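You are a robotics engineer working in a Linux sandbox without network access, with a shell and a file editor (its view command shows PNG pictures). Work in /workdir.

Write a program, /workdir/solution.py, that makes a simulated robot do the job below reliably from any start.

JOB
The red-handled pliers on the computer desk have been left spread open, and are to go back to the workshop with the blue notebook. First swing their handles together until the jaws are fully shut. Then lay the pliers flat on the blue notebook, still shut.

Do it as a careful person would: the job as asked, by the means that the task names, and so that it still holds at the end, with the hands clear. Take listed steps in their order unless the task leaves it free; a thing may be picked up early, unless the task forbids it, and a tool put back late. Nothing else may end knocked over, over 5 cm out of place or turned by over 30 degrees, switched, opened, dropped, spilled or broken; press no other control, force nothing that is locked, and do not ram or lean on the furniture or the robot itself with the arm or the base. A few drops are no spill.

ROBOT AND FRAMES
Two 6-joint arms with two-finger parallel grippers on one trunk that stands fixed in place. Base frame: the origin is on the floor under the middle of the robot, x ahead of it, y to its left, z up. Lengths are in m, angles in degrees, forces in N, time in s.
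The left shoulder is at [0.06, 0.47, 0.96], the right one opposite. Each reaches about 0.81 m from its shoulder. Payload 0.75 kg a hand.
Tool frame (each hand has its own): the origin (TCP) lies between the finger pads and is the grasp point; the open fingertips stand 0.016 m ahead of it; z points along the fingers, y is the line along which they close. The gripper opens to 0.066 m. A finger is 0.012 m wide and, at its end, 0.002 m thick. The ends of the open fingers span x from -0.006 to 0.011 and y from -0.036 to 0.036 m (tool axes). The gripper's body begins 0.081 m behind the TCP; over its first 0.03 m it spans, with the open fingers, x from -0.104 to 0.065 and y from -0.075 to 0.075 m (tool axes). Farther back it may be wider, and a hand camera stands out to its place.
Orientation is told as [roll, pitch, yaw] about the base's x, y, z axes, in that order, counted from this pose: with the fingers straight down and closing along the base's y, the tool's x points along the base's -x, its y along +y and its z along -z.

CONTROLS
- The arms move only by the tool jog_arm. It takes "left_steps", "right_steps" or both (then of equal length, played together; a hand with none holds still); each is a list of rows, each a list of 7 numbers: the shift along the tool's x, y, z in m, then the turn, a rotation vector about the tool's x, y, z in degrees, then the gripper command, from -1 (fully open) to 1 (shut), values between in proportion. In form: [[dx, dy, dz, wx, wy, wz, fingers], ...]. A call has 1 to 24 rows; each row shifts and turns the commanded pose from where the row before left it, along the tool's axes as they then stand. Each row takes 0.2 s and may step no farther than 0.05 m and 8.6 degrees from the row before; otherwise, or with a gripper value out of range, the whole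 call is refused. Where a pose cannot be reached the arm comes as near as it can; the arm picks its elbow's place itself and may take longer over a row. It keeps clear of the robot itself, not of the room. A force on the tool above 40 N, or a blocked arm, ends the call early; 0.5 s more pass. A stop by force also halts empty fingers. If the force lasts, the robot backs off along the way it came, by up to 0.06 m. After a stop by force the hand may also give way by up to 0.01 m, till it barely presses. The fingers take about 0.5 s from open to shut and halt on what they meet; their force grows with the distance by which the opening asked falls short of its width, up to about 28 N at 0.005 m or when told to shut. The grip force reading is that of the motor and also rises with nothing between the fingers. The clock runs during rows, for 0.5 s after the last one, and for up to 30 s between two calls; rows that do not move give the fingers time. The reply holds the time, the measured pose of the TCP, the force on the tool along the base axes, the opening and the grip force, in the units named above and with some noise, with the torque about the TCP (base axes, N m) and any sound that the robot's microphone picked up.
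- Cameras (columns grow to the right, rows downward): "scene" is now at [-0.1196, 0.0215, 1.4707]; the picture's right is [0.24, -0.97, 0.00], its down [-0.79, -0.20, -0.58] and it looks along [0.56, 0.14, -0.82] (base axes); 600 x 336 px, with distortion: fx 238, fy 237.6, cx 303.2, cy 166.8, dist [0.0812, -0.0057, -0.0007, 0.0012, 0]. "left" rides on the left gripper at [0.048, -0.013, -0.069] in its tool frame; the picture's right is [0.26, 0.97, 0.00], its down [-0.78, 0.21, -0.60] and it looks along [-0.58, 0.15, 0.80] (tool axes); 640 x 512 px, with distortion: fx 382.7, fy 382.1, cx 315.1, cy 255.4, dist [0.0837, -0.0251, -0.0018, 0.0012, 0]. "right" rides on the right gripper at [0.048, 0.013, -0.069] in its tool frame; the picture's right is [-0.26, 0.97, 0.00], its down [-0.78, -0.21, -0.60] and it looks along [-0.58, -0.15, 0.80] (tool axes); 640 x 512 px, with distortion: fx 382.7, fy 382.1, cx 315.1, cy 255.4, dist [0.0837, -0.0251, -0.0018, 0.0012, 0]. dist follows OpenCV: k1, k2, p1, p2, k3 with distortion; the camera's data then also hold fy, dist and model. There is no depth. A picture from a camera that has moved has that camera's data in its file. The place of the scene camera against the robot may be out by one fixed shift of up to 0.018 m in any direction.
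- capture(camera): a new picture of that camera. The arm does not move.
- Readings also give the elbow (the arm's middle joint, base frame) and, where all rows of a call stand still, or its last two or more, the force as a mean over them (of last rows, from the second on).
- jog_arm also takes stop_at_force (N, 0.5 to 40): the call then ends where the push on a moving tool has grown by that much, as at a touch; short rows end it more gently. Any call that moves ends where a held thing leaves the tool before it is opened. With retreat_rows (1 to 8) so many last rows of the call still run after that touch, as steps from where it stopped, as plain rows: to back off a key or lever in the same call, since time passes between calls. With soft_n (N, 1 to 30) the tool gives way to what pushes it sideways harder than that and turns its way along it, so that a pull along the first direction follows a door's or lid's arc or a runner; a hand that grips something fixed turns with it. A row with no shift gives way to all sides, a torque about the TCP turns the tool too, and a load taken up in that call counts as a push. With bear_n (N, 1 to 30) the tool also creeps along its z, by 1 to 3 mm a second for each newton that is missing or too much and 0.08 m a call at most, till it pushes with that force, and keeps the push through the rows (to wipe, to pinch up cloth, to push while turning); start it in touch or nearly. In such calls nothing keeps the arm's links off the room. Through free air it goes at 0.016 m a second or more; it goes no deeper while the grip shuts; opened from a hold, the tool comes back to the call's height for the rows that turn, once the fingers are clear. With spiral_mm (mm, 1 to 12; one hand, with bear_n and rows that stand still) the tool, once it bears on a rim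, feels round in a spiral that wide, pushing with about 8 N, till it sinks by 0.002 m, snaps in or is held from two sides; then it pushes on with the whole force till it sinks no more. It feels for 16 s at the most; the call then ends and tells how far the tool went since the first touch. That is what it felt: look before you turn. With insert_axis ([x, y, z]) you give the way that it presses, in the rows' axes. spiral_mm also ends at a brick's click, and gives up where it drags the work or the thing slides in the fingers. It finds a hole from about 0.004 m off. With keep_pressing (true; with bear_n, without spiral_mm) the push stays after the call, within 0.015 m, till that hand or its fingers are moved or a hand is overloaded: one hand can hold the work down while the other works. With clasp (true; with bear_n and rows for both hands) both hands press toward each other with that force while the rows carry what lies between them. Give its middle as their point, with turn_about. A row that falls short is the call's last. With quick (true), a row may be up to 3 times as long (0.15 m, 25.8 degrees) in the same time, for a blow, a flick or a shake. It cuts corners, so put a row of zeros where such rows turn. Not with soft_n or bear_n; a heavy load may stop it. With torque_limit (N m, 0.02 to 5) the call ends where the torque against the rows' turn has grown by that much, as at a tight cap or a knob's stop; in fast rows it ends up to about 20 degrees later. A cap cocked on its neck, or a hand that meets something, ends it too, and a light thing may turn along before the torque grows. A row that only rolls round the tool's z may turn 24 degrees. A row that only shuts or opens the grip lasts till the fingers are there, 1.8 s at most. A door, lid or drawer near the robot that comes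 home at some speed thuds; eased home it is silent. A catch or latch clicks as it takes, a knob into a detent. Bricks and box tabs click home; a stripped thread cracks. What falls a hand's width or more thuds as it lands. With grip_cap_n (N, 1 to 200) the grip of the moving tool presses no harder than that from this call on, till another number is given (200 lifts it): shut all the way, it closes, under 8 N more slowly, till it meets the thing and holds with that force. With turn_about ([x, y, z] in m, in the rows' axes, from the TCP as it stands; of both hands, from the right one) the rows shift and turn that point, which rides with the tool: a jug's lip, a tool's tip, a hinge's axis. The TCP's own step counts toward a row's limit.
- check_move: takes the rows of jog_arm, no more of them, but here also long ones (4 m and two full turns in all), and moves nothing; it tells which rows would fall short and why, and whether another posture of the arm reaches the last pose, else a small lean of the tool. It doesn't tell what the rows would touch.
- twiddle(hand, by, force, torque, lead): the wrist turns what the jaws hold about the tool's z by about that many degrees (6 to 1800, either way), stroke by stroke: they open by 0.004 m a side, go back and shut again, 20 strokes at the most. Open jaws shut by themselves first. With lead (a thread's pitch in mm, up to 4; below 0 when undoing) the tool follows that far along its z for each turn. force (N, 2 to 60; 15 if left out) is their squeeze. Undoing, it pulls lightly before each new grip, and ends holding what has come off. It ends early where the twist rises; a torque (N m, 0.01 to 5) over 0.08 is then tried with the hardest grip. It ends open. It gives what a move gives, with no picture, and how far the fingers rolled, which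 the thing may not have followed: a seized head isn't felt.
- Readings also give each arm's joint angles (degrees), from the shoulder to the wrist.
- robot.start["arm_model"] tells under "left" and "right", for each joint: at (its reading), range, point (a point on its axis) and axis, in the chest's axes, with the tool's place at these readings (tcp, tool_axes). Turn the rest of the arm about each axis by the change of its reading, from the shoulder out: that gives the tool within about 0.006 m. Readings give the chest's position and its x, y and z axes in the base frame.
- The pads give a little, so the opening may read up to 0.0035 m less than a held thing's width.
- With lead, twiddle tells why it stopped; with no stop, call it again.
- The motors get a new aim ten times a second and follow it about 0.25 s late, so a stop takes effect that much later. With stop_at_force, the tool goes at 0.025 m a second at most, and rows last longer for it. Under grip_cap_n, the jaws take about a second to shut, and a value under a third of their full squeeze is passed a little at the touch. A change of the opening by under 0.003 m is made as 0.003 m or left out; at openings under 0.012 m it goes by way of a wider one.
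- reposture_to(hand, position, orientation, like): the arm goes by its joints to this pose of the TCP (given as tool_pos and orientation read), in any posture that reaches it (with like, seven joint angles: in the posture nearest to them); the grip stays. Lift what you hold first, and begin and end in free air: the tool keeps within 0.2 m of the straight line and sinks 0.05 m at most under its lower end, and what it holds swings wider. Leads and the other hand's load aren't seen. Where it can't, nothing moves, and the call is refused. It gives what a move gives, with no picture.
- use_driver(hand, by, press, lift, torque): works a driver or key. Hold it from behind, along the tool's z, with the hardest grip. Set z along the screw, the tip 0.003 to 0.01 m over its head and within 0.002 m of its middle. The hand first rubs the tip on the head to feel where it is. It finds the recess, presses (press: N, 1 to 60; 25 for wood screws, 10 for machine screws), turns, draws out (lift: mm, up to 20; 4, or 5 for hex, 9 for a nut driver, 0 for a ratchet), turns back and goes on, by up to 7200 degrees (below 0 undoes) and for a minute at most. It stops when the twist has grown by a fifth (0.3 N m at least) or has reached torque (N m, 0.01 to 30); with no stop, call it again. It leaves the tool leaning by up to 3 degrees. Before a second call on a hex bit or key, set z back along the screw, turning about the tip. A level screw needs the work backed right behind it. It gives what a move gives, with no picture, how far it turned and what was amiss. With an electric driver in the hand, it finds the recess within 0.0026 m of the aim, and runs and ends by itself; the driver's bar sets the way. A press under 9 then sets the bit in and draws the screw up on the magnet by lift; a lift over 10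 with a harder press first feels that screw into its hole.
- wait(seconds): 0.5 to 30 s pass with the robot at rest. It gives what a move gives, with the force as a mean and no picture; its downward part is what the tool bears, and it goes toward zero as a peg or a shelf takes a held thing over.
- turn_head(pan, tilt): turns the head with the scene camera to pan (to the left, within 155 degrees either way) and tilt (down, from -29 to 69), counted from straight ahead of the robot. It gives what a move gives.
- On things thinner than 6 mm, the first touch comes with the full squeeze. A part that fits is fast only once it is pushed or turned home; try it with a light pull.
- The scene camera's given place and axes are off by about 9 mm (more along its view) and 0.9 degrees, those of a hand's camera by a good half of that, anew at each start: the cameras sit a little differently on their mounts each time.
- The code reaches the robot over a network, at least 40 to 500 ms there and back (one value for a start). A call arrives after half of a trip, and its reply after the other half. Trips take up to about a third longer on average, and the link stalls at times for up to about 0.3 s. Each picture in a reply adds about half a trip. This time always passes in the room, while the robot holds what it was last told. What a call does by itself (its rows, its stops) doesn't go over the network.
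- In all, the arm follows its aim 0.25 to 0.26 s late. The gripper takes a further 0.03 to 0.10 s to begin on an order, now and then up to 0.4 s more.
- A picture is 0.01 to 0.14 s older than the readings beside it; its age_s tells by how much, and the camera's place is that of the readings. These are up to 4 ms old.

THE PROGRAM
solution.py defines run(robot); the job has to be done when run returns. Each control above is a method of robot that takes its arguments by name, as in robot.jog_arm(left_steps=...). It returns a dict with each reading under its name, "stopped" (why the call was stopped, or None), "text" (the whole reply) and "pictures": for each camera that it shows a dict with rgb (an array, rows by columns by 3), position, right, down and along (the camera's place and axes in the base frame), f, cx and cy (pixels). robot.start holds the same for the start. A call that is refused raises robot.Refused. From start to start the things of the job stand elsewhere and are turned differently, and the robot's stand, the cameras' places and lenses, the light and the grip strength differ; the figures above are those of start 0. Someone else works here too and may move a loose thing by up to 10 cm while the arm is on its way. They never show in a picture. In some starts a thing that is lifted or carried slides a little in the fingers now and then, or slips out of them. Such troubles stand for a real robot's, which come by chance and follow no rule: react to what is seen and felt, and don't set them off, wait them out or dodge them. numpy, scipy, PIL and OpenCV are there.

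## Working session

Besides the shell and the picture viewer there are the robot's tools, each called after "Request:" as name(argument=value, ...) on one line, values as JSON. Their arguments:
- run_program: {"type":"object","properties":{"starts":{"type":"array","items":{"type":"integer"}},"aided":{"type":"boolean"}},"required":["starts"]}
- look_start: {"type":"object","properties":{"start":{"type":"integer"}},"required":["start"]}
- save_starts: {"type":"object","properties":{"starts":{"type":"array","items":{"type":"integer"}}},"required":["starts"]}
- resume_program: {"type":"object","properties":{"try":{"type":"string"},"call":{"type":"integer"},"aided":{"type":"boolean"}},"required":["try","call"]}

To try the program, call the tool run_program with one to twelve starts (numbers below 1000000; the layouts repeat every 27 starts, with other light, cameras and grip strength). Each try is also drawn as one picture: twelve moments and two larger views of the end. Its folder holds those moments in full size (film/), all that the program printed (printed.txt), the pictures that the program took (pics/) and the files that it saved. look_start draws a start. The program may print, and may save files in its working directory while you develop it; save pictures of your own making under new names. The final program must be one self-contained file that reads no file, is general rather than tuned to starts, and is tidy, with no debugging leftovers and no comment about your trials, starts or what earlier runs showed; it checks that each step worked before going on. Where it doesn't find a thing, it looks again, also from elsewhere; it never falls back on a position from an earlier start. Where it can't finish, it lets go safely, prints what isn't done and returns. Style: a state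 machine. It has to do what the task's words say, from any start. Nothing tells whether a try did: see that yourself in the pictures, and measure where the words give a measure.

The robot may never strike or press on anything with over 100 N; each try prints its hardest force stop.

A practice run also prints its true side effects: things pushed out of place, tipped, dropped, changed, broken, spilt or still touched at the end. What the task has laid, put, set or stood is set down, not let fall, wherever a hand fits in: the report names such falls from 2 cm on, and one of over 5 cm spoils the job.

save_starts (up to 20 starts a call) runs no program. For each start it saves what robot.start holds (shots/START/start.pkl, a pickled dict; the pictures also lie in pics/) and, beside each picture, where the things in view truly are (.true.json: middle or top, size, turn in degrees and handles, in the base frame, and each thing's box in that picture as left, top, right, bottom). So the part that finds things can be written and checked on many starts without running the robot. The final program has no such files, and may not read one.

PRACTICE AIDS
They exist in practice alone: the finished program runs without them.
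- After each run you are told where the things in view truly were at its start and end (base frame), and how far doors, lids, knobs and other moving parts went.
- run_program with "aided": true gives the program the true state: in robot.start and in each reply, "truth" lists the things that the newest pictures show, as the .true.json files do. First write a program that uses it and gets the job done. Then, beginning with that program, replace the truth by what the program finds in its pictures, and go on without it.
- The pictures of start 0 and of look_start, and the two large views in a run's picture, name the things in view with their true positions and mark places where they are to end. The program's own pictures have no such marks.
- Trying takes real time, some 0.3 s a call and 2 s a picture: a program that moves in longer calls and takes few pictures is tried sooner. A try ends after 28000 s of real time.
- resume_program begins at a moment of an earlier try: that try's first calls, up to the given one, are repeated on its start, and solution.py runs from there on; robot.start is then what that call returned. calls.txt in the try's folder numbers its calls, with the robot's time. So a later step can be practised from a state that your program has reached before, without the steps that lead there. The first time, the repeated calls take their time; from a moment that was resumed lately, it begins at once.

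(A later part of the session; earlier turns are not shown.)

View /workdir/work/a.png

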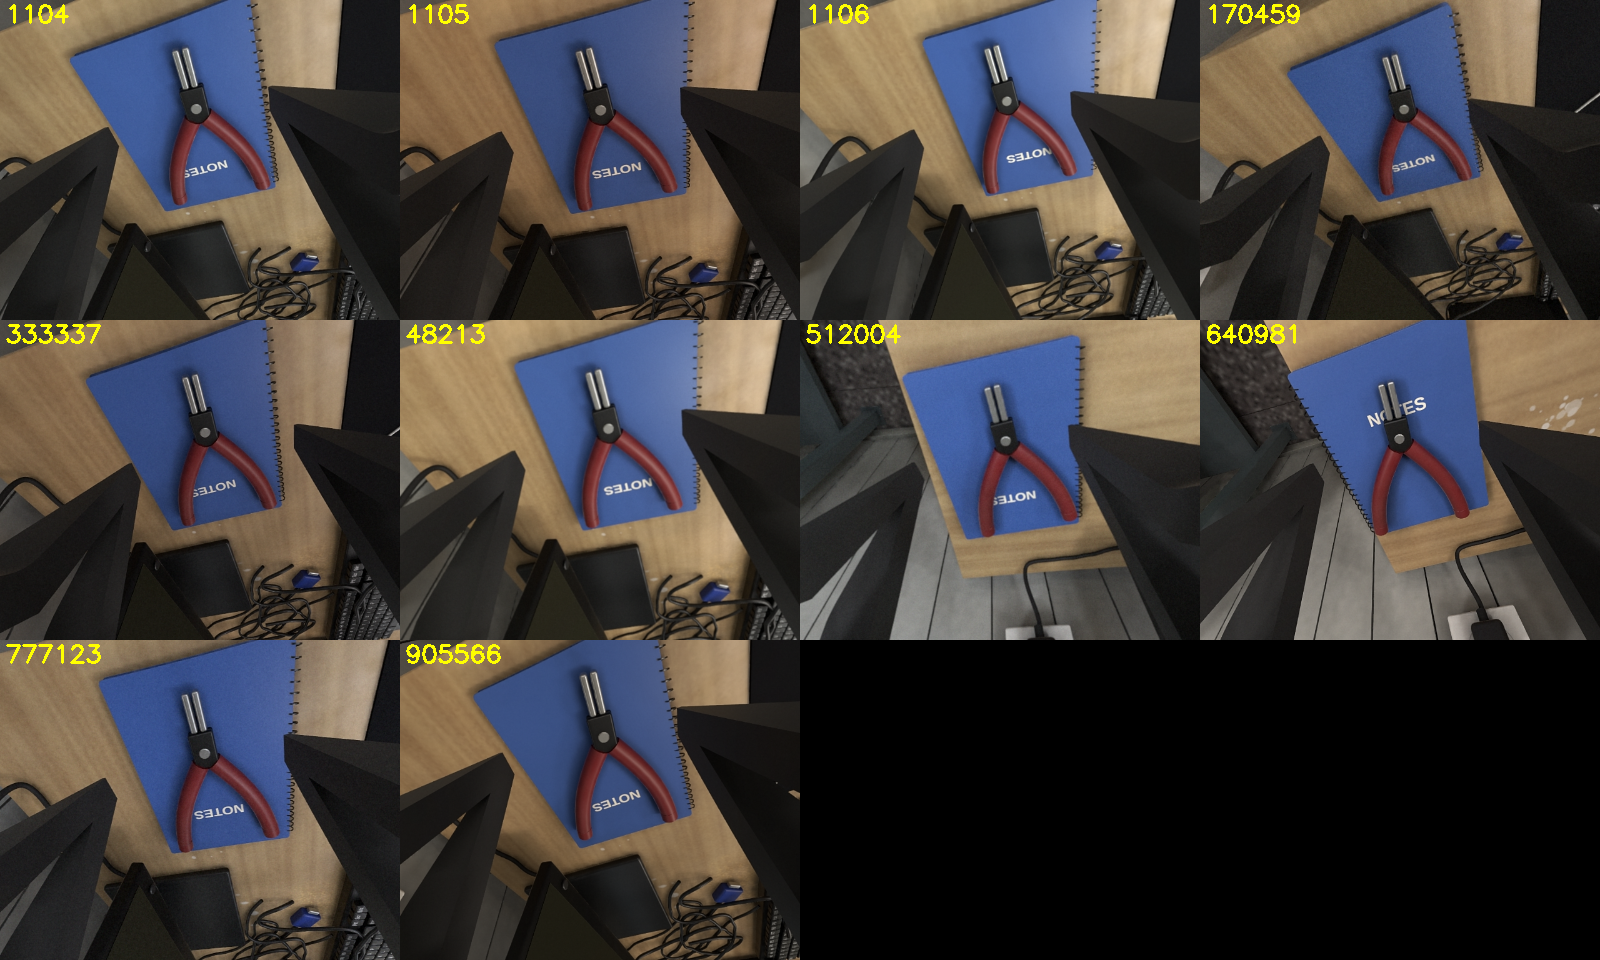

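```bash
cd /workdir && cat runs/021_start905566/calls.txt | cut -c1-220; ls runs/021_start905566; for d in runs/021_*; do echo $d; cat $d/printed.txt; done
```

```text
1 3.6 s jog_arm
2 5.9 s jog_arm
3 6.1 s capture
4 6.8 s capture
5 11.1 s jog_arm
6 11.2 s capture
7 11.9 s capture
8 14.4 s jog_arm
9 14.6 s capture
10 16.9 s jog_arm
11 17.0 s capture
12 19.6 s jog_arm
13 21.2 s jog_arm
14 27.2 s jog_arm
15 29.1 s jog_arm
16 31.6 s jog_arm
17 33.0 s jog_arm
18 35.5 s jog_arm
19 35.7 s capture
20 36.3 s capture
21 38.8 s jog_arm
22 39.0 s capture
23 41.2 s jog_arm
24 41.4 s capture
25 43.5 s jog_arm
26 43.7 s capture
27 45.5 s jog_arm
28 47.6 s jog_arm
29 50.7 s jog_arm
30 50.8 s capture
31 53.5 s jog_arm
32 53.7 s capture
33 58.0 s jog_arm
34 61.9 s jog_arm
35 62.1 s capture
36 66.6 s jog_arm
37 68.3 s jog_arm
38 70.1 s jog_arm
39 72.0 s jog_arm
40 73.9 s jog_arm
41 75.6 s jog_arm
42 77.4 s jog_arm
43 79.9 s jog_arm
44 81.4 s jog_arm
45 83.7 s jog_arm
46 83.8 s capture
47 86.6 s jog_arm
48 86.8 s capture
49 89.1 s jog_arm
50 89.2 s capture
51 91.4 s jog_arm
52 91.6 s capture
53 93.6 s jog_arm
54 95.7 s jog_arm
55 98.6 s jog_arm
56 98.7 s capture
57 101.5 s jog_arm
58 101.7 s capture
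59 104.1 s jog_arm
60 106.2 s jog_arm
61 108.6 s jog_arm
62 110.3 s jog_arm
63 112.6 s jog_arm
64 112.8 s capture
65 115.8 s jog_arm
66 116.0 s capture
67 118.3 s jog_arm
68 118.5 s capture
69 120.6 s jog_arm
70 120.8 s capture
71 123.2 s jog_arm
72 124.9 s jog_arm
73 126.6 s jog_arm
74 130.7 s jog_arm
75 132.7 s jog_arm
76 135.2 s jog_arm
77 136.5 s jog_arm
78 139.0 s jog_arm
79 139.1 s capture
80 142.2 s jog_arm
81 142.3 s capture
82 144.6 s jog_arm
83 144.8 s capture
84 146.7 s jog_arm
85 148.8 s jog_arm
86 151.7 s jog_arm
87 151.8 s capture
88 154.4 s jog_arm
89 154.6 s capture
90 157.4 s jog_arm
91 159.0 s jog_arm
92 159.2 s capture
93 159.8 s capture
94 162.3 s jog_arm
95 164.4 s jog_arm
96 166.1 s jog_arm
97 167.8 s jog_arm
98 169.6 s jog_arm
99 171.2 s jog_arm
100 173.1 s jog_arm
101 174.8 s jog_arm
102 176.7 s jog_arm
103 179.2 s jog_arm
104 180.7 s jog_arm
105 183.0 s jog_arm
106 183.2 s capture
calls.txt
film
film.png
pics
printed.txt
solution.py
runs/021_start1104
runs/021_start1105
runs/021_start1106
runs/021_start170459
runs/021_start333337
SHUT: stopped in row 16 (right hand): the held thing left the tool; the commanded pose is now the measured one
runs/021_start48213
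SHUT: stopped in row 16 (right hand): the held thing left the tool; the commanded pose is now the measured one
runs/021_start512004
runs/021_start640981
SHUT: stopped in row 14 (right hand): the held thing left the tool; the commanded pose is now the measured one
runs/021_start777123
runs/021_start905566
CARRY: stopped in row 4 (right hand): the held thing left the tool; the commanded pose is now the measured one
```

```bash
cd /workdir && cat solution.py
```

```text
"""Shuts the red-handled pliers and lays them flat on the blue notebook.

A state machine for the right arm. The scene camera finds both things roughly; the hand camera
fits a model of the pliers (handles, rivet, jaws) before and after each step. The fingers squeeze
the handles together where the pliers lie, then take them by the joint, carry them low and set them
down. SURVEY measures the result of every step and picks what is left to do, so that a slip or a
moved thing leads back to the step that it undid.
"""
from collections import Counter
from contextlib import suppress
from dataclasses import dataclass, replace
from enum import Enum, auto

import cv2
import numpy as np
from scipy.ndimage import map_coordinates
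from scipy.optimize import least_squares
from scipy.spatial.transform import Rotation

UP = np.array([0.0, 0.0, 1.0])
FINGERS_DOWN = np.diag([-1.0, 1.0, -1.0])

# The fingers in the tool frame.
FULL_OPENING = 0.066
TIP_Z = 0.016
TIP_X = (-0.0019, 0.0079)
TIP_INSET = 0.0007
TIP_THICKNESS = 0.0019
INNER_EDGE = np.array([-0.350, 0.094, -1.0])
OUTER_EDGE = np.array([0.204, 0.423, -1.0])

# The shut pliers: origin in the joint, x toward the jaws, z up.
HANDLE_X = (-0.011, -0.120)
HANDLE_Y = (-0.0005, -0.0386, 0.0846, 0.0052)
HANDLE_RADIUS = 0.00845
RIVET_RADIUS, RIVET_Z = 0.0045, 0.0062
JAW_X, JAW_Y, JAW_Z = (0.022, 0.046), (0.00407, 0.00395), 0.0016
OUTLINE = np.array([[0.050, 0.0, 0.0], [-0.120, 0.059, 0.0], [-0.120, -0.059, 0.0]])
REST_HEIGHT = 0.009
SPREAD = np.radians(25)


def unit(v):
    return v / np.linalg.norm(v, axis=-1, keepdims=True)


def turn(vector):
    return Rotation.from_rotvec(vector).as_matrix()


def level(heading):
    return turn(heading * UP)


def wrap(angle):
    return (angle + np.pi) % (2 * np.pi) - np.pi


def tool_axes(orientation):
    return Rotation.from_euler("xyz", orientation, degrees=True).as_matrix() @ FINGERS_DOWN


class View:
    """A picture with the place and axes (right, down, along) of its camera."""

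    def __init__(self, picture, place=None, axes=None, hidden=()):
        self.picture = picture
        self.rgb = np.asarray(picture["rgb"], np.float32)
        self.place = np.asarray(picture["position"], float) if place is None else place
        self.axes = np.column_stack([picture[k] for k in ("right", "down", "along")]) if axes is None else axes
        self.hidden = hidden

    def pixels(self, local):
        """Pixels of points given in the camera's axes; far outside for what the lens can't see."""
        p = self.picture
        depth = np.maximum(local[..., 2], 1e-4)
        x, y = local[..., 0] / depth, local[..., 1] / depth
        k1, k2, p1, p2, k3 = p.get("dist", np.zeros(5))
        r2 = np.minimum(x * x + y * y, 3.5)
        radial = 1 + r2 * (k1 + r2 * (k2 + r2 * k3))
        u = x * radial + 2 * p1 * x * y + p2 * (r2 + 2 * x * x)
        v = y * radial + 2 * p2 * x * y + p1 * (r2 + 2 * y * y)
        uv = np.stack([p["f"] * u + p["cx"], p.get("fy", p["f"]) * v + p["cy"]], -1)
        return np.where(local[..., 2:] > 1e-3, uv, -1e4)

    def project(self, points):
        return self.pixels((points - self.place) @ self.axes)

    def scale(self, point):
        """Pixels per metre at that point."""
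        return self.picture["f"] / np.linalg.norm(point - self.place)

    def in_frame(self, uv, margin=0):
        rows, cols = self.rgb.shape[:2]
        return np.all((uv >= margin) & (uv <= np.array([cols, rows]) - 1 - margin), axis=-1)

    def sees(self, points, margin=0):
        """Which points are in the picture and not behind a finger."""
        seen = self.in_frame(self.project(points), margin)
        rays = unit(points - self.place)
        for planes in self.hidden:
            seen &= np.any(rays @ planes.T < -(margin + 2) / self.picture["f"], axis=-1)
        return seen

    def from_frame(self, origin, axes):
        """The same view, told in the frame with that origin and those axes."""
        hidden = [planes @ axes for planes in self.hidden]
        return View(self.picture, (self.place - origin) @ axes, axes.T @ self.axes, hidden)

    def from_above(self, image, middle, reach, cell):
        """The image laid onto the level plane through middle, as [x, y] cells; zero where unseen."""
        steps = np.arange(-round(reach / cell), round(reach / cell) + 1) * cell
        points = middle + np.stack([*np.meshgrid(steps, steps, indexing="ij"), np.zeros((len(steps),) * 2)], -1)
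        uv = self.project(points).astype(np.float32)
        return cv2.remap(image, uv[..., 0], uv[..., 1], cv2.INTER_LINEAR) * self.sees(points), points


def across(image, uv, normal, reach):
    """Profiles of the image through the points uv along their normals, and the offsets sampled."""
    offsets = np.arange(-reach, reach + 0.01, 0.5)
    at = uv[:, None] + offsets[None, :, None] * normal[:, None]
    return map_coordinates(image, [at[..., 1], at[..., 0]], order=1, mode="nearest"), offsets


def peak(strength, offsets, least):
    """Offset of each profile's best peak, nearer ones preferred, and whether there is one."""
    inner = strength[:, 1:-1]
    crest = (inner >= strength[:, :-2]) & (inner >= strength[:, 2:]) & (inner > least)
    merit = crest * inner * (1 - 0.5 * (offsets[1:-1] / offsets[-1]) ** 2)
    rows, best = np.arange(len(strength)), merit.argmax(1) + 1
    left, mid, right = (strength[rows, best + i] for i in (-1, 0, 1))
    fine = 0.5 * (left - right) / np.minimum(left - 2 * mid + right, -1e-9)
    return offsets[best] + 0.5 * np.clip(fine, -1, 1), crest.any(1)


def square_to(direction):
    return unit(np.stack([-direction[..., 1], direction[..., 0]], -1) + 1e-12)


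def damped(error, scale):
    """Residuals whose squares grow only slowly beyond scale."""
    return np.sign(error) * np.sqrt(np.log1p((error / scale) ** 2))


def finger_edges(opening):
    """Each finger's outline as the hand camera sees it: start, run and sample count of three edges."""
    fingers = []
    for side in (-1, 1):
        y = side * (opening / 2 - TIP_INSET)
        back, front = (np.array([x, y, TIP_Z]) for x in TIP_X)
        mirror = np.array([1, side, 1])
        fingers.append([(back, front - back, 8), (back, 0.04 * INNER_EDGE * mirror, 14),
                        (front + [0, side * TIP_THICKNESS, 0], 0.018 * OUTER_EDGE * mirror, 14)])
    return fingers


def finger_shadows(place, opening):
    """For each finger, the inward normals of the planes through the camera that bound it."""
    shadows = []
    for edges in finger_edges(opening):
        inside = np.mean([start + run / 2 for start, run, _ in edges], axis=0) - place
        normals = unit(np.array([np.cross(start - place, run) for start, run, _ in edges]))
        shadows.append(normals * np.sign(normals @ inside)[:, None])
    return shadows


def calibrate_mount(pictures, place, axes):
    """Finds the hand camera's place and axes in the tool frame from the open fingers in its pictures.

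    Returns them with the share of the fingers' outline that was found."""
    edges = [edge for finger in finger_edges(FULL_OPENING) for edge in finger]
    points = np.vstack([start + np.linspace(0, 1, n + 2)[1:-1, None] * run for start, run, n in edges])
    runs = np.vstack([np.tile(unit(run), (n, 1)) for _, run, n in edges])
    view = View(pictures[0])

    def outline(shift, twist):
        seat = axes @ turn(twist)
        local = (points - place - shift @ axes.T) @ seat
        uv = view.pixels(local)
        return uv, square_to(view.pixels(local + 1e-4 * runs @ seat) - uv)

    logs = [cv2.GaussianBlur(np.log(np.float32(p["rgb"]) + 12), (0, 0), 1.2) for p in pictures]
    slopes = [(cv2.Sobel(g, cv2.CV_32F, 1, 0) / 8, cv2.Sobel(g, cv2.CV_32F, 0, 1) / 8) for g in logs]
    bins = 12
    maps = np.zeros((bins, *view.rgb.shape[:2]), np.float32)
    for du, dv in slopes:
        uu, uv, vv = (du * du).sum(-1), (du * dv).sum(-1), (dv * dv).sum(-1)
        for k in range(bins):
            c, s = np.float32([np.cos(np.pi * k / bins), np.sin(np.pi * k / bins)])
            energy = np.maximum(c * c * uu + 2 * c * s * uv + s * s * vv, 0)
            edge = np.minimum(np.sqrt(energy) / 0.05, 1) * (energy / (uu + vv + 1e-9)) ** 4
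            maps[k] += cv2.GaussianBlur(cv2.dilate(edge, np.ones((5, 5))), (0, 0), 1.5)
    sideways = np.arange(-0.016, 0.0161, 0.001)
    best, shift = -1, None
    for depth in np.arange(-0.030, 0.0301, 0.002):
        shifts = np.stack(np.meshgrid(sideways, sideways, [depth]), -1).reshape(-1, 1, 3)
        uv, normal = outline(shifts, np.zeros(3))
        inside = view.in_frame(uv)
        k = np.round(np.arctan2(normal[..., 1], normal[..., 0]) / np.pi * bins).astype(int) % bins
        u, v = np.moveaxis(np.round(uv).astype(int) * inside[..., None], -1, 0)
        score = (maps[k, v, u] * inside).sum(1) / np.maximum(inside.sum(1), 0.8 * len(points))
        if score.max() > best:
            best, shift = score.max(), shifts[score.argmax(), 0]

    x = np.r_[shift, np.zeros(3)]
    for reach in (6, 4, 3):
        uv, normal = outline(x[:3], x[3:])
        strength = 0
        for g in logs:
            profiles = [across(g[..., c], uv, normal, reach) for c in range(3)]
            offsets = profiles[0][1]
            strength += np.sqrt(sum(np.gradient(p, 0.5, axis=1) ** 2 for p, _ in profiles)) / len(logs)
        offset, found = peak(strength, offsets, 0.025)
        found &= view.in_frame(uv, reach)
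        target = uv + offset[:, None] * normal

        def errors(y):
            return ((outline(y[:3], y[3:])[0] - target) * normal).sum(1)[found]

        x = least_squares(lambda y: np.r_[damped(errors(y), 0.7), y[:3] / [0.005, 0.005, 0.01], y[3:] / 0.006],
                          x, x_scale=[0.001] * 3 + [0.01] * 3).x
    share = np.sum(np.abs(errors(x)) < 1.2) / view.in_frame(uv, reach).sum()
    return place + axes @ x[:3], axes @ turn(x[3:]), share


@dataclass
class Pliers:
    """Place of the joint, axes (x midway between the jaws, z up) and opening angle."""
    place: np.ndarray
    axes: np.ndarray
    spread: float

    @property
    def heading(self):
        return np.arctan2(self.axes[1, 0], self.axes[0, 0])

    @property
    def between_handles(self):
        return self.place + np.mean(HANDLE_X) * self.axes[:, 0]

    def half(self, side, points):
        """Points of the half whose handle lies on that side, in the base frame."""
        return self.place + (points * [1, side, 1]) @ (self.axes @ turn(-side * self.spread / 2 * UP)).T

    def near(self, other, distance):
        return np.linalg.norm(self.place - other.place) < distance and abs(wrap(self.heading - other.heading)) < 0.35

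    def nudged(self, x):
        return Pliers(self.place + x[:3], turn(x[3:6]) @ self.axes, self.spread + x[6])


def handle_line(t):
    """A handle's middle line at the fractions t of its length."""
    return np.column_stack([HANDLE_X[0] + t * (HANDLE_X[1] - HANDLE_X[0]), np.polyval(HANDLE_Y, t), 0 * t])


def handle_edge(spread):
    """x and y along the outer edge of the left handle's front half, in the axes of the pliers."""
    t = np.linspace(0, 0.5, 26)
    outward = np.cross(unit(handle_line(t + 1e-3) - handle_line(t)), UP)
    return ((handle_line(t) + HANDLE_RADIUS * outward) @ level(-spread / 2).T).T[:2]


def pliers_marks(pliers, eye):
    """Points by which the pliers show from eye, each with the way outward: handles, rivet, jaws."""
    t = np.r_[np.linspace(0.06, 0.94, 14), 1.0]
    line, ahead = handle_line(t), handle_line(t + 1e-3)
    points, outward = [], []
    for side in (-1, 1):
        middle = pliers.half(side, line)
        along = unit(pliers.half(side, ahead) - middle)
        to_eye = eye - middle
        to_eye -= along * (to_eye * along).sum(1, keepdims=True)
        sine = np.minimum(HANDLE_RADIUS / np.linalg.norm(to_eye, axis=1, keepdims=True), 0.9)
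        for flank in (-1, 1):
            out = flank * np.sqrt(1 - sine ** 2) * np.cross(along, unit(to_eye)) + sine * unit(to_eye)
            points.append((middle + HANDLE_RADIUS * out)[:-1])
            outward.append(out[:-1])
        facing = np.tanh(8 * along[-1] @ unit(eye - middle[-1]))
        points.append(middle[-1:] - 0.9 * facing * HANDLE_RADIUS * unit(to_eye[-1:]))
        outward.append(along[-1:])
    angle = np.arange(12) * np.pi / 6
    ring = np.column_stack([np.cos(angle), np.sin(angle), 0 * angle]) @ pliers.axes.T
    points.append(pliers.place + RIVET_Z * pliers.axes[:, 2] + RIVET_RADIUS * ring)
    outward.append(ring)
    ridge = np.linspace([JAW_X[0], -JAW_Y[0], JAW_Z], [JAW_X[1], -JAW_Y[1], JAW_Z], 6)
    for side in (-1, 1):
        points.append(pliers.half(side, ridge))
        outward.append(unit(pliers.half(side, ridge - [0, 1e-3, 0]) - points[-1]))
    return np.vstack(points), np.vstack(outward)


HANDLES, RIVET, JAWS = slice(0, 58), slice(58, 70), slice(70, 82)


def colour_ratios(rgb):
    """How red and how blue each pixel is; wood and greys are neither."""
    r, g, b = np.moveaxis(np.log(cv2.GaussianBlur(rgb, (0, 0), 0.6) + 10), -1, 0)
    return r - 1.65 * g + 0.65 * b, b - r


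def best_match(layer, templates):
    """Index of the template that fits the layer best, its cell and its score."""
    pad = templates[0].shape[0] // 2
    padded = np.pad(layer, pad).astype(np.float32)
    best = (-np.inf, None, None)
    for i, template in enumerate(templates):
        _, score, _, (col, row) = cv2.minMaxLoc(cv2.matchTemplate(padded, template, cv2.TM_CCORR))
        if score > best[0]:
            best = (score, i, (row, col))
    return best[1], best[2], best[0]


def spot_pliers(view, middle, reach):
    """The likeliest pose of the pliers near middle, from the V of their red handles, and how well it fits (up to 1)."""
    cell, half = 0.003, 46
    red = np.clip((colour_ratios(view.rgb)[0] - 0.2) / 0.2, 0, 1)
    layer, points = view.from_above(1.25 * red - 0.25, middle, reach, cell)
    line = handle_line(np.linspace(0.05, 0.95, 8))
    poses = [Pliers(np.zeros(3), level(heading), spread)
             for heading in np.radians(np.arange(0, 360, 5)) for spread in np.linspace(0, SPREAD, 4)]
    templates = []
    for pose in poses:
        template = np.zeros((2 * half + 1,) * 2, np.float32)
        strokes = [np.int32((pose.half(side, line)[:, 1::-1] / cell + half) * 16) for side in (-1, 1)]
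        cv2.polylines(template, strokes, False, 1.0, 4, shift=4)
        templates.append(template / template.sum())
    i, at, score = best_match(layer, templates)
    return replace(poses[i], place=points[at]), score


def measure_pliers(view, pliers, slack):
    """Where the picture shows the marks of the pliers, up to slack (m) from the expected places."""
    points, outward = pliers_marks(pliers, view.place)
    scale = view.scale(pliers.place)
    uv = view.project(points)
    rays = unit(points - view.place)
    tangent = np.cross(outward, np.where(np.arange(len(points))[:, None] < HANDLES.stop, rays, pliers.axes[:, 2]))
    normal = square_to(view.project(points + 1e-4 * tangent) - uv)
< truncated lines 340-617 >
...ture(), place + axes @ self.mount[0], axes @ self.mount[1], shadows)

    def lookouts(self):
        """Views of the desk, each from another place."""
        yield self.scene_view()
        self.swing_to(RIGHT_PARK, FINGERS_DOWN)
        for pan, tilt in HEAD_LOOKOUTS:
            self.robot.turn_head(pan=pan, tilt=tilt)
            yield self.scene_view()
        for place in HAND_LOOKOUTS:
            self.swing_to(place, FINGERS_DOWN)
            yield self.hand_view()

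    def note(self, pliers):
        """Keeps the measured pose. Till they are first lifted the pliers lie flat, and so show the tool's true lean."""
        righting = np.eye(3)
        if self.first_height is None:
            lean = Rotation.from_matrix(turn(np.cross(pliers.axes[:, 2], UP)) @ self.arm.lean).as_rotvec()
            righting = turn(lean / max(1, np.linalg.norm(lean) / MOST_LEAN)) @ self.arm.lean.T
            self.arm.lean = righting @ self.arm.lean
        tool = self.arm.place
        self.pliers = Pliers(tool + righting @ (pliers.place - tool), righting @ pliers.axes, pliers.spread)

    def track(self):
        """Measures the lying pliers anew; False if they aren't about where they were."""
        view = self.hand_view()
        pliers = (fit_pliers(view, [self.pliers], CLOSE)
                  or fit_pliers(view, [spot_pliers(view, self.pliers.place, 0.16)[0]], ROUGH))
        if pliers is None:
            return False
        stayed = pliers.near(self.pliers, 0.03)
        self.note(pliers)
        return stayed

    def in_hand(self):
        return Pliers(self.arm.place + self.arm.axes @ self.held.place, self.arm.axes @ self.held.axes, 0.0)

    def take_as_held(self, pliers):
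        self.pliers = pliers
        self.held = Pliers((pliers.place - self.arm.place) @ self.arm.axes, self.arm.axes.T @ pliers.axes, 0.0)

    def check_hold(self):
        """Measures how the pliers sit in the fingers, where they may have slid; False if they aren't there."""
        if self.arm.opening < EMPTY_OPENING:
            return False
        held = self.in_hand()
        guesses = [replace(held, place=held.place + slide * held.axes[:, 0]) for slide in SLIDES]
        pliers = fit_pliers(self.hand_view(), guesses, HELD)
        if pliers is not None:
            self.take_as_held(pliers)
        return pliers is not None

    def match_scene(self, view):
        """Learns the scene camera's error from where it sees the pliers that the hand has just measured."""
        seen, score = spot_pliers(view, self.pliers.between_handles, 0.2)
        if score > 0.8 and seen.near(self.pliers, 0.06):
            self.scene_shift = (self.pliers.between_handles - seen.between_handles) * [1, 1, 0]

    def notebook_moved(self, view):
        """Looks at the notebook again and keeps its new place, if it has one."""
        known = self.notebook
        self.notebook, _ = spot_notebook(view, known.middle, 0.3, known)
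        return self.notebook is not known

    def lies_on_notebook(self, view, pliers):
        """Whether the cover lies under all of the pliers; if not, corrects the notebook's place by the hand's view."""
        under, score = spot_notebook(view.from_frame(pliers.place, pliers.axes), -REST_HEIGHT * UP, 0.25)
        if score < 0.3:
            return False
        if under.margin(OUTLINE).min() > -min(self.times_laid * OVERHANG_STEP, MOST_OVERHANG):
            return True
        self.notebook_moved(self.scene_view())
        shift = (pliers.place + pliers.axes @ under.middle - self.notebook.middle) * [1, 1, 0]
        if np.linalg.norm(shift) < 0.06:
            self.scene_shift = shift
        return False

    # Moving

    def bearing(self, place):
        reach = place - self.arm.kinematics.shoulder
        return np.arctan2(reach[1], reach[0])

    def roll(self, place, axes):
        """How far the wrist is turned from the middle of its range at that pose."""
        return wrap(np.arctan2(-axes[0, 1], axes[1, 1]) - self.bearing(place))

    def slack(self, place, axes):
        """How much farther the wrist could reach than that pose needs."""
        kinematics = self.arm.kinematics
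        wrist = place - kinematics.hand_length * axes[:, 2]
        return kinematics.stretch - np.linalg.norm(wrist - kinematics.shoulder, axis=-1)

    def swing_to(self, place, axes, pace=0.025):
        """Moves to the pose, turning about the vertical the way that the wrist allows."""
        start, facing = self.arm.place, self.arm.axes
        angle = self.roll(place, axes) - self.roll(start, facing) + self.bearing(place) - self.bearing(start)
        if abs(angle) > 2.5:
            self.arm.move((start + place) / 2, level(angle / 2) @ facing, pace)
        self.arm.move(place, axes, pace)

    def pose_over(self, along, back, tilt):
        """Tool pose with the fingertips so far back from a spot along the pliers, as near to tilt as reach allows."""
        tips = self.pliers.place + along * self.pliers.axes[:, 0] - TIP_DEPTH * UP
        upright = level(self.pliers.heading) @ FACING_HANDLES
        roll = self.roll(tips, upright)
        upright = level(np.clip(roll, -MOST_ROLL, MOST_ROLL) - roll) @ upright
        poses = [(tips - axes @ [np.mean(TIP_X), 0, TIP_Z + back], axes)
                 for axes in upright @ turn(np.outer(TILTS, [0, -1, 0]))]
        lack = np.array([max(0, 0.015 - self.slack(*pose)) for pose in poses])
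        return poses[np.argmin(np.abs(TILTS - tilt) + 50 * lack)]

    def straddle(self, along, tilt, opening):
        """Brings the fingers down on both sides of that spot of the pliers, by sight; False if that fails."""
        self.arm.move(*self.pose_over(along + 0.025, 0.045, tilt))
        if not self.track():
            return False
        for _ in range(3):
            self.arm.move(*self.pose_over(along, 0.022, tilt))
            if not self.track():
                return False
            if np.linalg.norm(self.pose_over(along, 0.022, tilt)[0] - self.arm.place) < 0.004:
                break
        if opening < FULL_OPENING:
            self.arm.set_opening(opening)
        place, axes = self.pose_over(along, 0.0, tilt)
        for _ in range(3):
            self.arm.move(place, axes, pace=0.008)
            miss = self.arm.place - place
            if np.linalg.norm(miss) < 0.002 or miss[2] > 0.006:
                break
        return np.abs(miss).max() < 0.006

    def plan_spot(self):
        """Tool pose that has the pliers over the notebook, well inside its edges and within reach."""
        notebook = replace(self.notebook, middle=self.notebook.middle + self.scene_shift)
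        steps = np.arange(-0.06, 0.0601, 0.004)
        shifts = np.stack(np.meshgrid(steps, steps, [0.0]), -1).reshape(-1, 3)
        outline = OUTLINE - [HANDLE_ROOM, 0, 0]
        middles = np.r_[notebook.middle[:2], self.carry_height] + shifts
        best = (np.inf, None, None)
        for heading in self.bearing(notebook.middle) + np.pi + np.radians(np.arange(-100, 101, 4)):
            joints = middles - outline[:2, 0].mean() * level(heading)[:, 0]
            places, axes = self.carrying(joints, heading)
            margin = notebook.margin(joints[:, None] + outline @ level(heading).T).min(1)
            slack = self.slack(places, axes)
            cost = (0.15 * np.linalg.norm(shifts, axis=1) + 0.002 * abs(wrap(heading - self.pliers.heading)) - margin
                    + 0.5 * np.maximum(0.03 - slack, 0) + 10 * np.maximum(0.012 - slack, 0))
            i = cost.argmin()
            if cost[i] < best[0]:
                best = (cost[i], places[i], axes)
        return best[1:]

    def carrying(self, joint, heading):
        """Tool pose that holds the pliers there, with the handles a little raised."""
        axes = level(heading) @ turn([0, CARRY_PITCH, 0]) @ self.held.axes.T
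        return joint - axes @ self.held.place, axes

    def set_down(self):
        """Lowers what is held till something bears it; False if nothing does."""
        start, axes = self.arm.place, self.arm.axes
        for depth in np.arange(0.01, 0.06, 0.005):
            before = self.arm.place[2]
            self.arm.move(start - depth * UP, axes, pace=0.005, touching=True)
            if self.arm.place[2] > max(start[2] - depth + 0.004, before - 0.0025):
                self.arm.move(self.arm.place, self.arm.axes, touching=True)
                return True
        return False

    def let_go(self):
        """Opens the fingers and draws them straight up."""
        if self.held is not None:
            self.pliers, self.held = self.in_hand(), None
        self.arm.set_opening(min(self.arm.opening + 0.016, FULL_OPENING), rows=4)
        self.arm.move(self.arm.place + 0.04 * UP, self.arm.axes, pace=0.01)
        self.arm.set_opening(FULL_OPENING)

    # States

    def prepare(self):
        """Clears the view and finds how the hand camera sits, from the fingers before several backgrounds."""
        self.idle_arm.move(LEFT_PARK, FINGERS_DOWN)
        start = self.robot.start
        pictures = [start["pictures"]["right"]]
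        given = View(pictures[0]).from_frame(np.array(start["right_tool_pos"]), tool_axes(start["right_orientation"]))
        for place in HAND_LOOKOUTS:
            self.swing_to(place, FINGERS_DOWN)
            pictures.append(self.hand_picture())
            *self.mount, share = calibrate_mount(pictures, given.place, given.axes)
            if share > 0.85:
                break
        return State.SEARCH

    def search(self):
        """Finds the pliers and the notebook roughly."""
        pliers = notebook = None
        for view in self.lookouts():
            seen, score = spot_pliers(view, DESK_MIDDLE, DESK_REACH)
            pliers = seen if score > 0.6 else pliers
            seen, score = spot_notebook(view, DESK_MIDDLE, DESK_REACH)
            notebook = seen if score > 0.45 else notebook
            if pliers and notebook:
                self.pliers, self.notebook = pliers, notebook
                return State.SURVEY
        print("Can't find the", "notebook." if pliers else "pliers.")
        return State.GIVE_UP

    def survey(self):
        """Measures the pliers from above and decides what is left to do."""
        expected = self.pliers
        self.swing_to(*self.pose_over(*SURVEY_POSES[self.failed_fits % len(SURVEY_POSES)]))
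        view = self.hand_view()
        guess, score = spot_pliers(view, expected.place, 0.2)
        if score < 0.3:
            return State.SEARCH
        pliers = fit_pliers(view, [guess], ROUGH)
        if pliers is None:
            self.pliers = guess
            self.failed_fits += 1
            return State.SURVEY if self.failed_fits % len(SURVEY_POSES) else State.SEARCH
        self.failed_fits = 0
        self.note(pliers)
        if not pliers.near(expected, 0.04):
            return State.SURVEY
        if self.first_height is None:
            self.match_scene(self.scene_view())
        self.is_shut = pliers.spread < SHUT_WITHIN
        self.is_laid = self.is_laid and self.is_shut and self.lies_on_notebook(view, pliers)
        return State.DONE if self.is_laid else State.GRASP if self.is_shut else State.SHUT

    def shut(self):
        """Squeezes the handles together, as far from the joint as the fingers span them."""
        x, y = handle_edge(self.pliers.spread)
        contact = np.interp(SQUEEZE_WIDTH / 2, y, x)
        if not self.straddle(contact + FINGER_EDGE, SHUT_TILT, FULL_OPENING):
            return State.BACK_OFF
        x, y = handle_edge(0.0)
        self.arm.set_opening(2 * np.interp(-contact, -x, y) - 0.008, rows=15)
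        self.let_go()
        return State.SURVEY

    def grasp(self):
        """Takes the pliers by their joint, which keeps them shut."""
        if not self.straddle(0.0, CARRY_TILT, GRASP_OPENING):
            return State.BACK_OFF
        self.arm.set_opening(0.0, rows=8)
        left = -self.arm.axes[:, 1]     # the pads turn the joint square to themselves
        up = unit(np.cross(self.pliers.axes[:, 0], left))
        self.take_as_held(Pliers(self.pliers.place, np.column_stack([np.cross(left, up), left, up]), 0.0))
        return State.LIFT if self.check_hold() else State.BACK_OFF

    def lift(self):
        """Raises the pliers just enough to clear the notebook."""
        joint = self.pliers.place
        self.first_height = self.first_height or joint[2]
        self.carry_height = max(self.first_height + CARRY_HEIGHT, joint[2] + LEAST_LIFT)
        self.arm.settle(*self.carrying(np.r_[joint[:2], self.carry_height], self.pliers.heading), pace=0.01)
        return State.CARRY if self.check_hold() else State.BACK_OFF

    def carry(self):
        """Takes the pliers one leg nearer to the notebook, and checks on both."""
        place, axes = self.plan_spot()
        far = np.linalg.norm(place - self.arm.place) > 0.12
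        if far:
            self.swing_to(self.arm.place + 0.65 * (place - self.arm.place), axes)
        else:
            self.swing_to(place, axes, pace=0.015)
            self.arm.settle(place, axes)
        if not self.check_hold():
            return State.BACK_OFF
        if far:
            return State.CARRY
        view = self.scene_view()
        self.match_scene(view)
        return State.CARRY if self.notebook_moved(view) else State.LAY_DOWN

    def lay_down(self):
        """Lowers the pliers till the notebook bears them, and only then lets go."""
        self.arm.settle(*self.plan_spot(), pace=0.01)
        if not self.set_down():
            return State.BACK_OFF
        self.let_go()
        self.is_laid = True
        self.times_laid += 1
        return State.SURVEY

    def back_off(self):
        """Frees the hand after a step that failed, putting down what it holds."""
        if self.held is not None and self.arm.opening > EMPTY_OPENING:
            self.set_down()
        self.let_go()
        if self.pliers is None:
            return State.SEARCH if self.mount else State.PREPARE
        if self.first_height is not None:
            self.pliers.place[2] = min(self.pliers.place[2], self.first_height + REST_HEIGHT)
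        return State.SURVEY

    def give_up(self):
        for _ in range(3):
            with suppress(Stopped, self.robot.Refused):
                self.back_off()
                break
        if not self.is_shut:
            print("Not done: the pliers aren't seen to be shut.")
        print("Not done: the pliers aren't seen to lie flat on the notebook.")
        return State.DONE


def run(robot):
    job = Job(robot)
    state, visits = State.PREPARE, Counter()
    while state is not State.DONE:
        visits[state] += 1
        if visits[state] > MOST_VISITS.get(state, np.inf):
            state = State.GIVE_UP
        try:
            state = getattr(job, state.name.lower())()
        except (Stopped, robot.Refused) as reason:
            print(f"{state.name}: {reason}")
            state = State.BACK_OFF
```

```bash
cd /workdir && python3 - <<'E'
import cv2,glob,numpy as np,os
fs=sorted(glob.glob('runs/021_start905566/pics/*_right.png'))[4:]
t=[]
for f in fs:
    im=cv2.resize(cv2.imread(f),(320,256))
    cv2.putText(im,os.path.basename(f)[:3],(4,22),0,0.8,(0,255,255),2)
    t.append(im)
while len(t)%6: t.append(np.zeros_like(t[0]))
cv2.imwrite('work/b.png',np.vstack([np.hstack(t[i:i+6]) for i in range(0,len(t),6)]))
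E
```

```text
(no output)
```

View /workdir/work/b.png

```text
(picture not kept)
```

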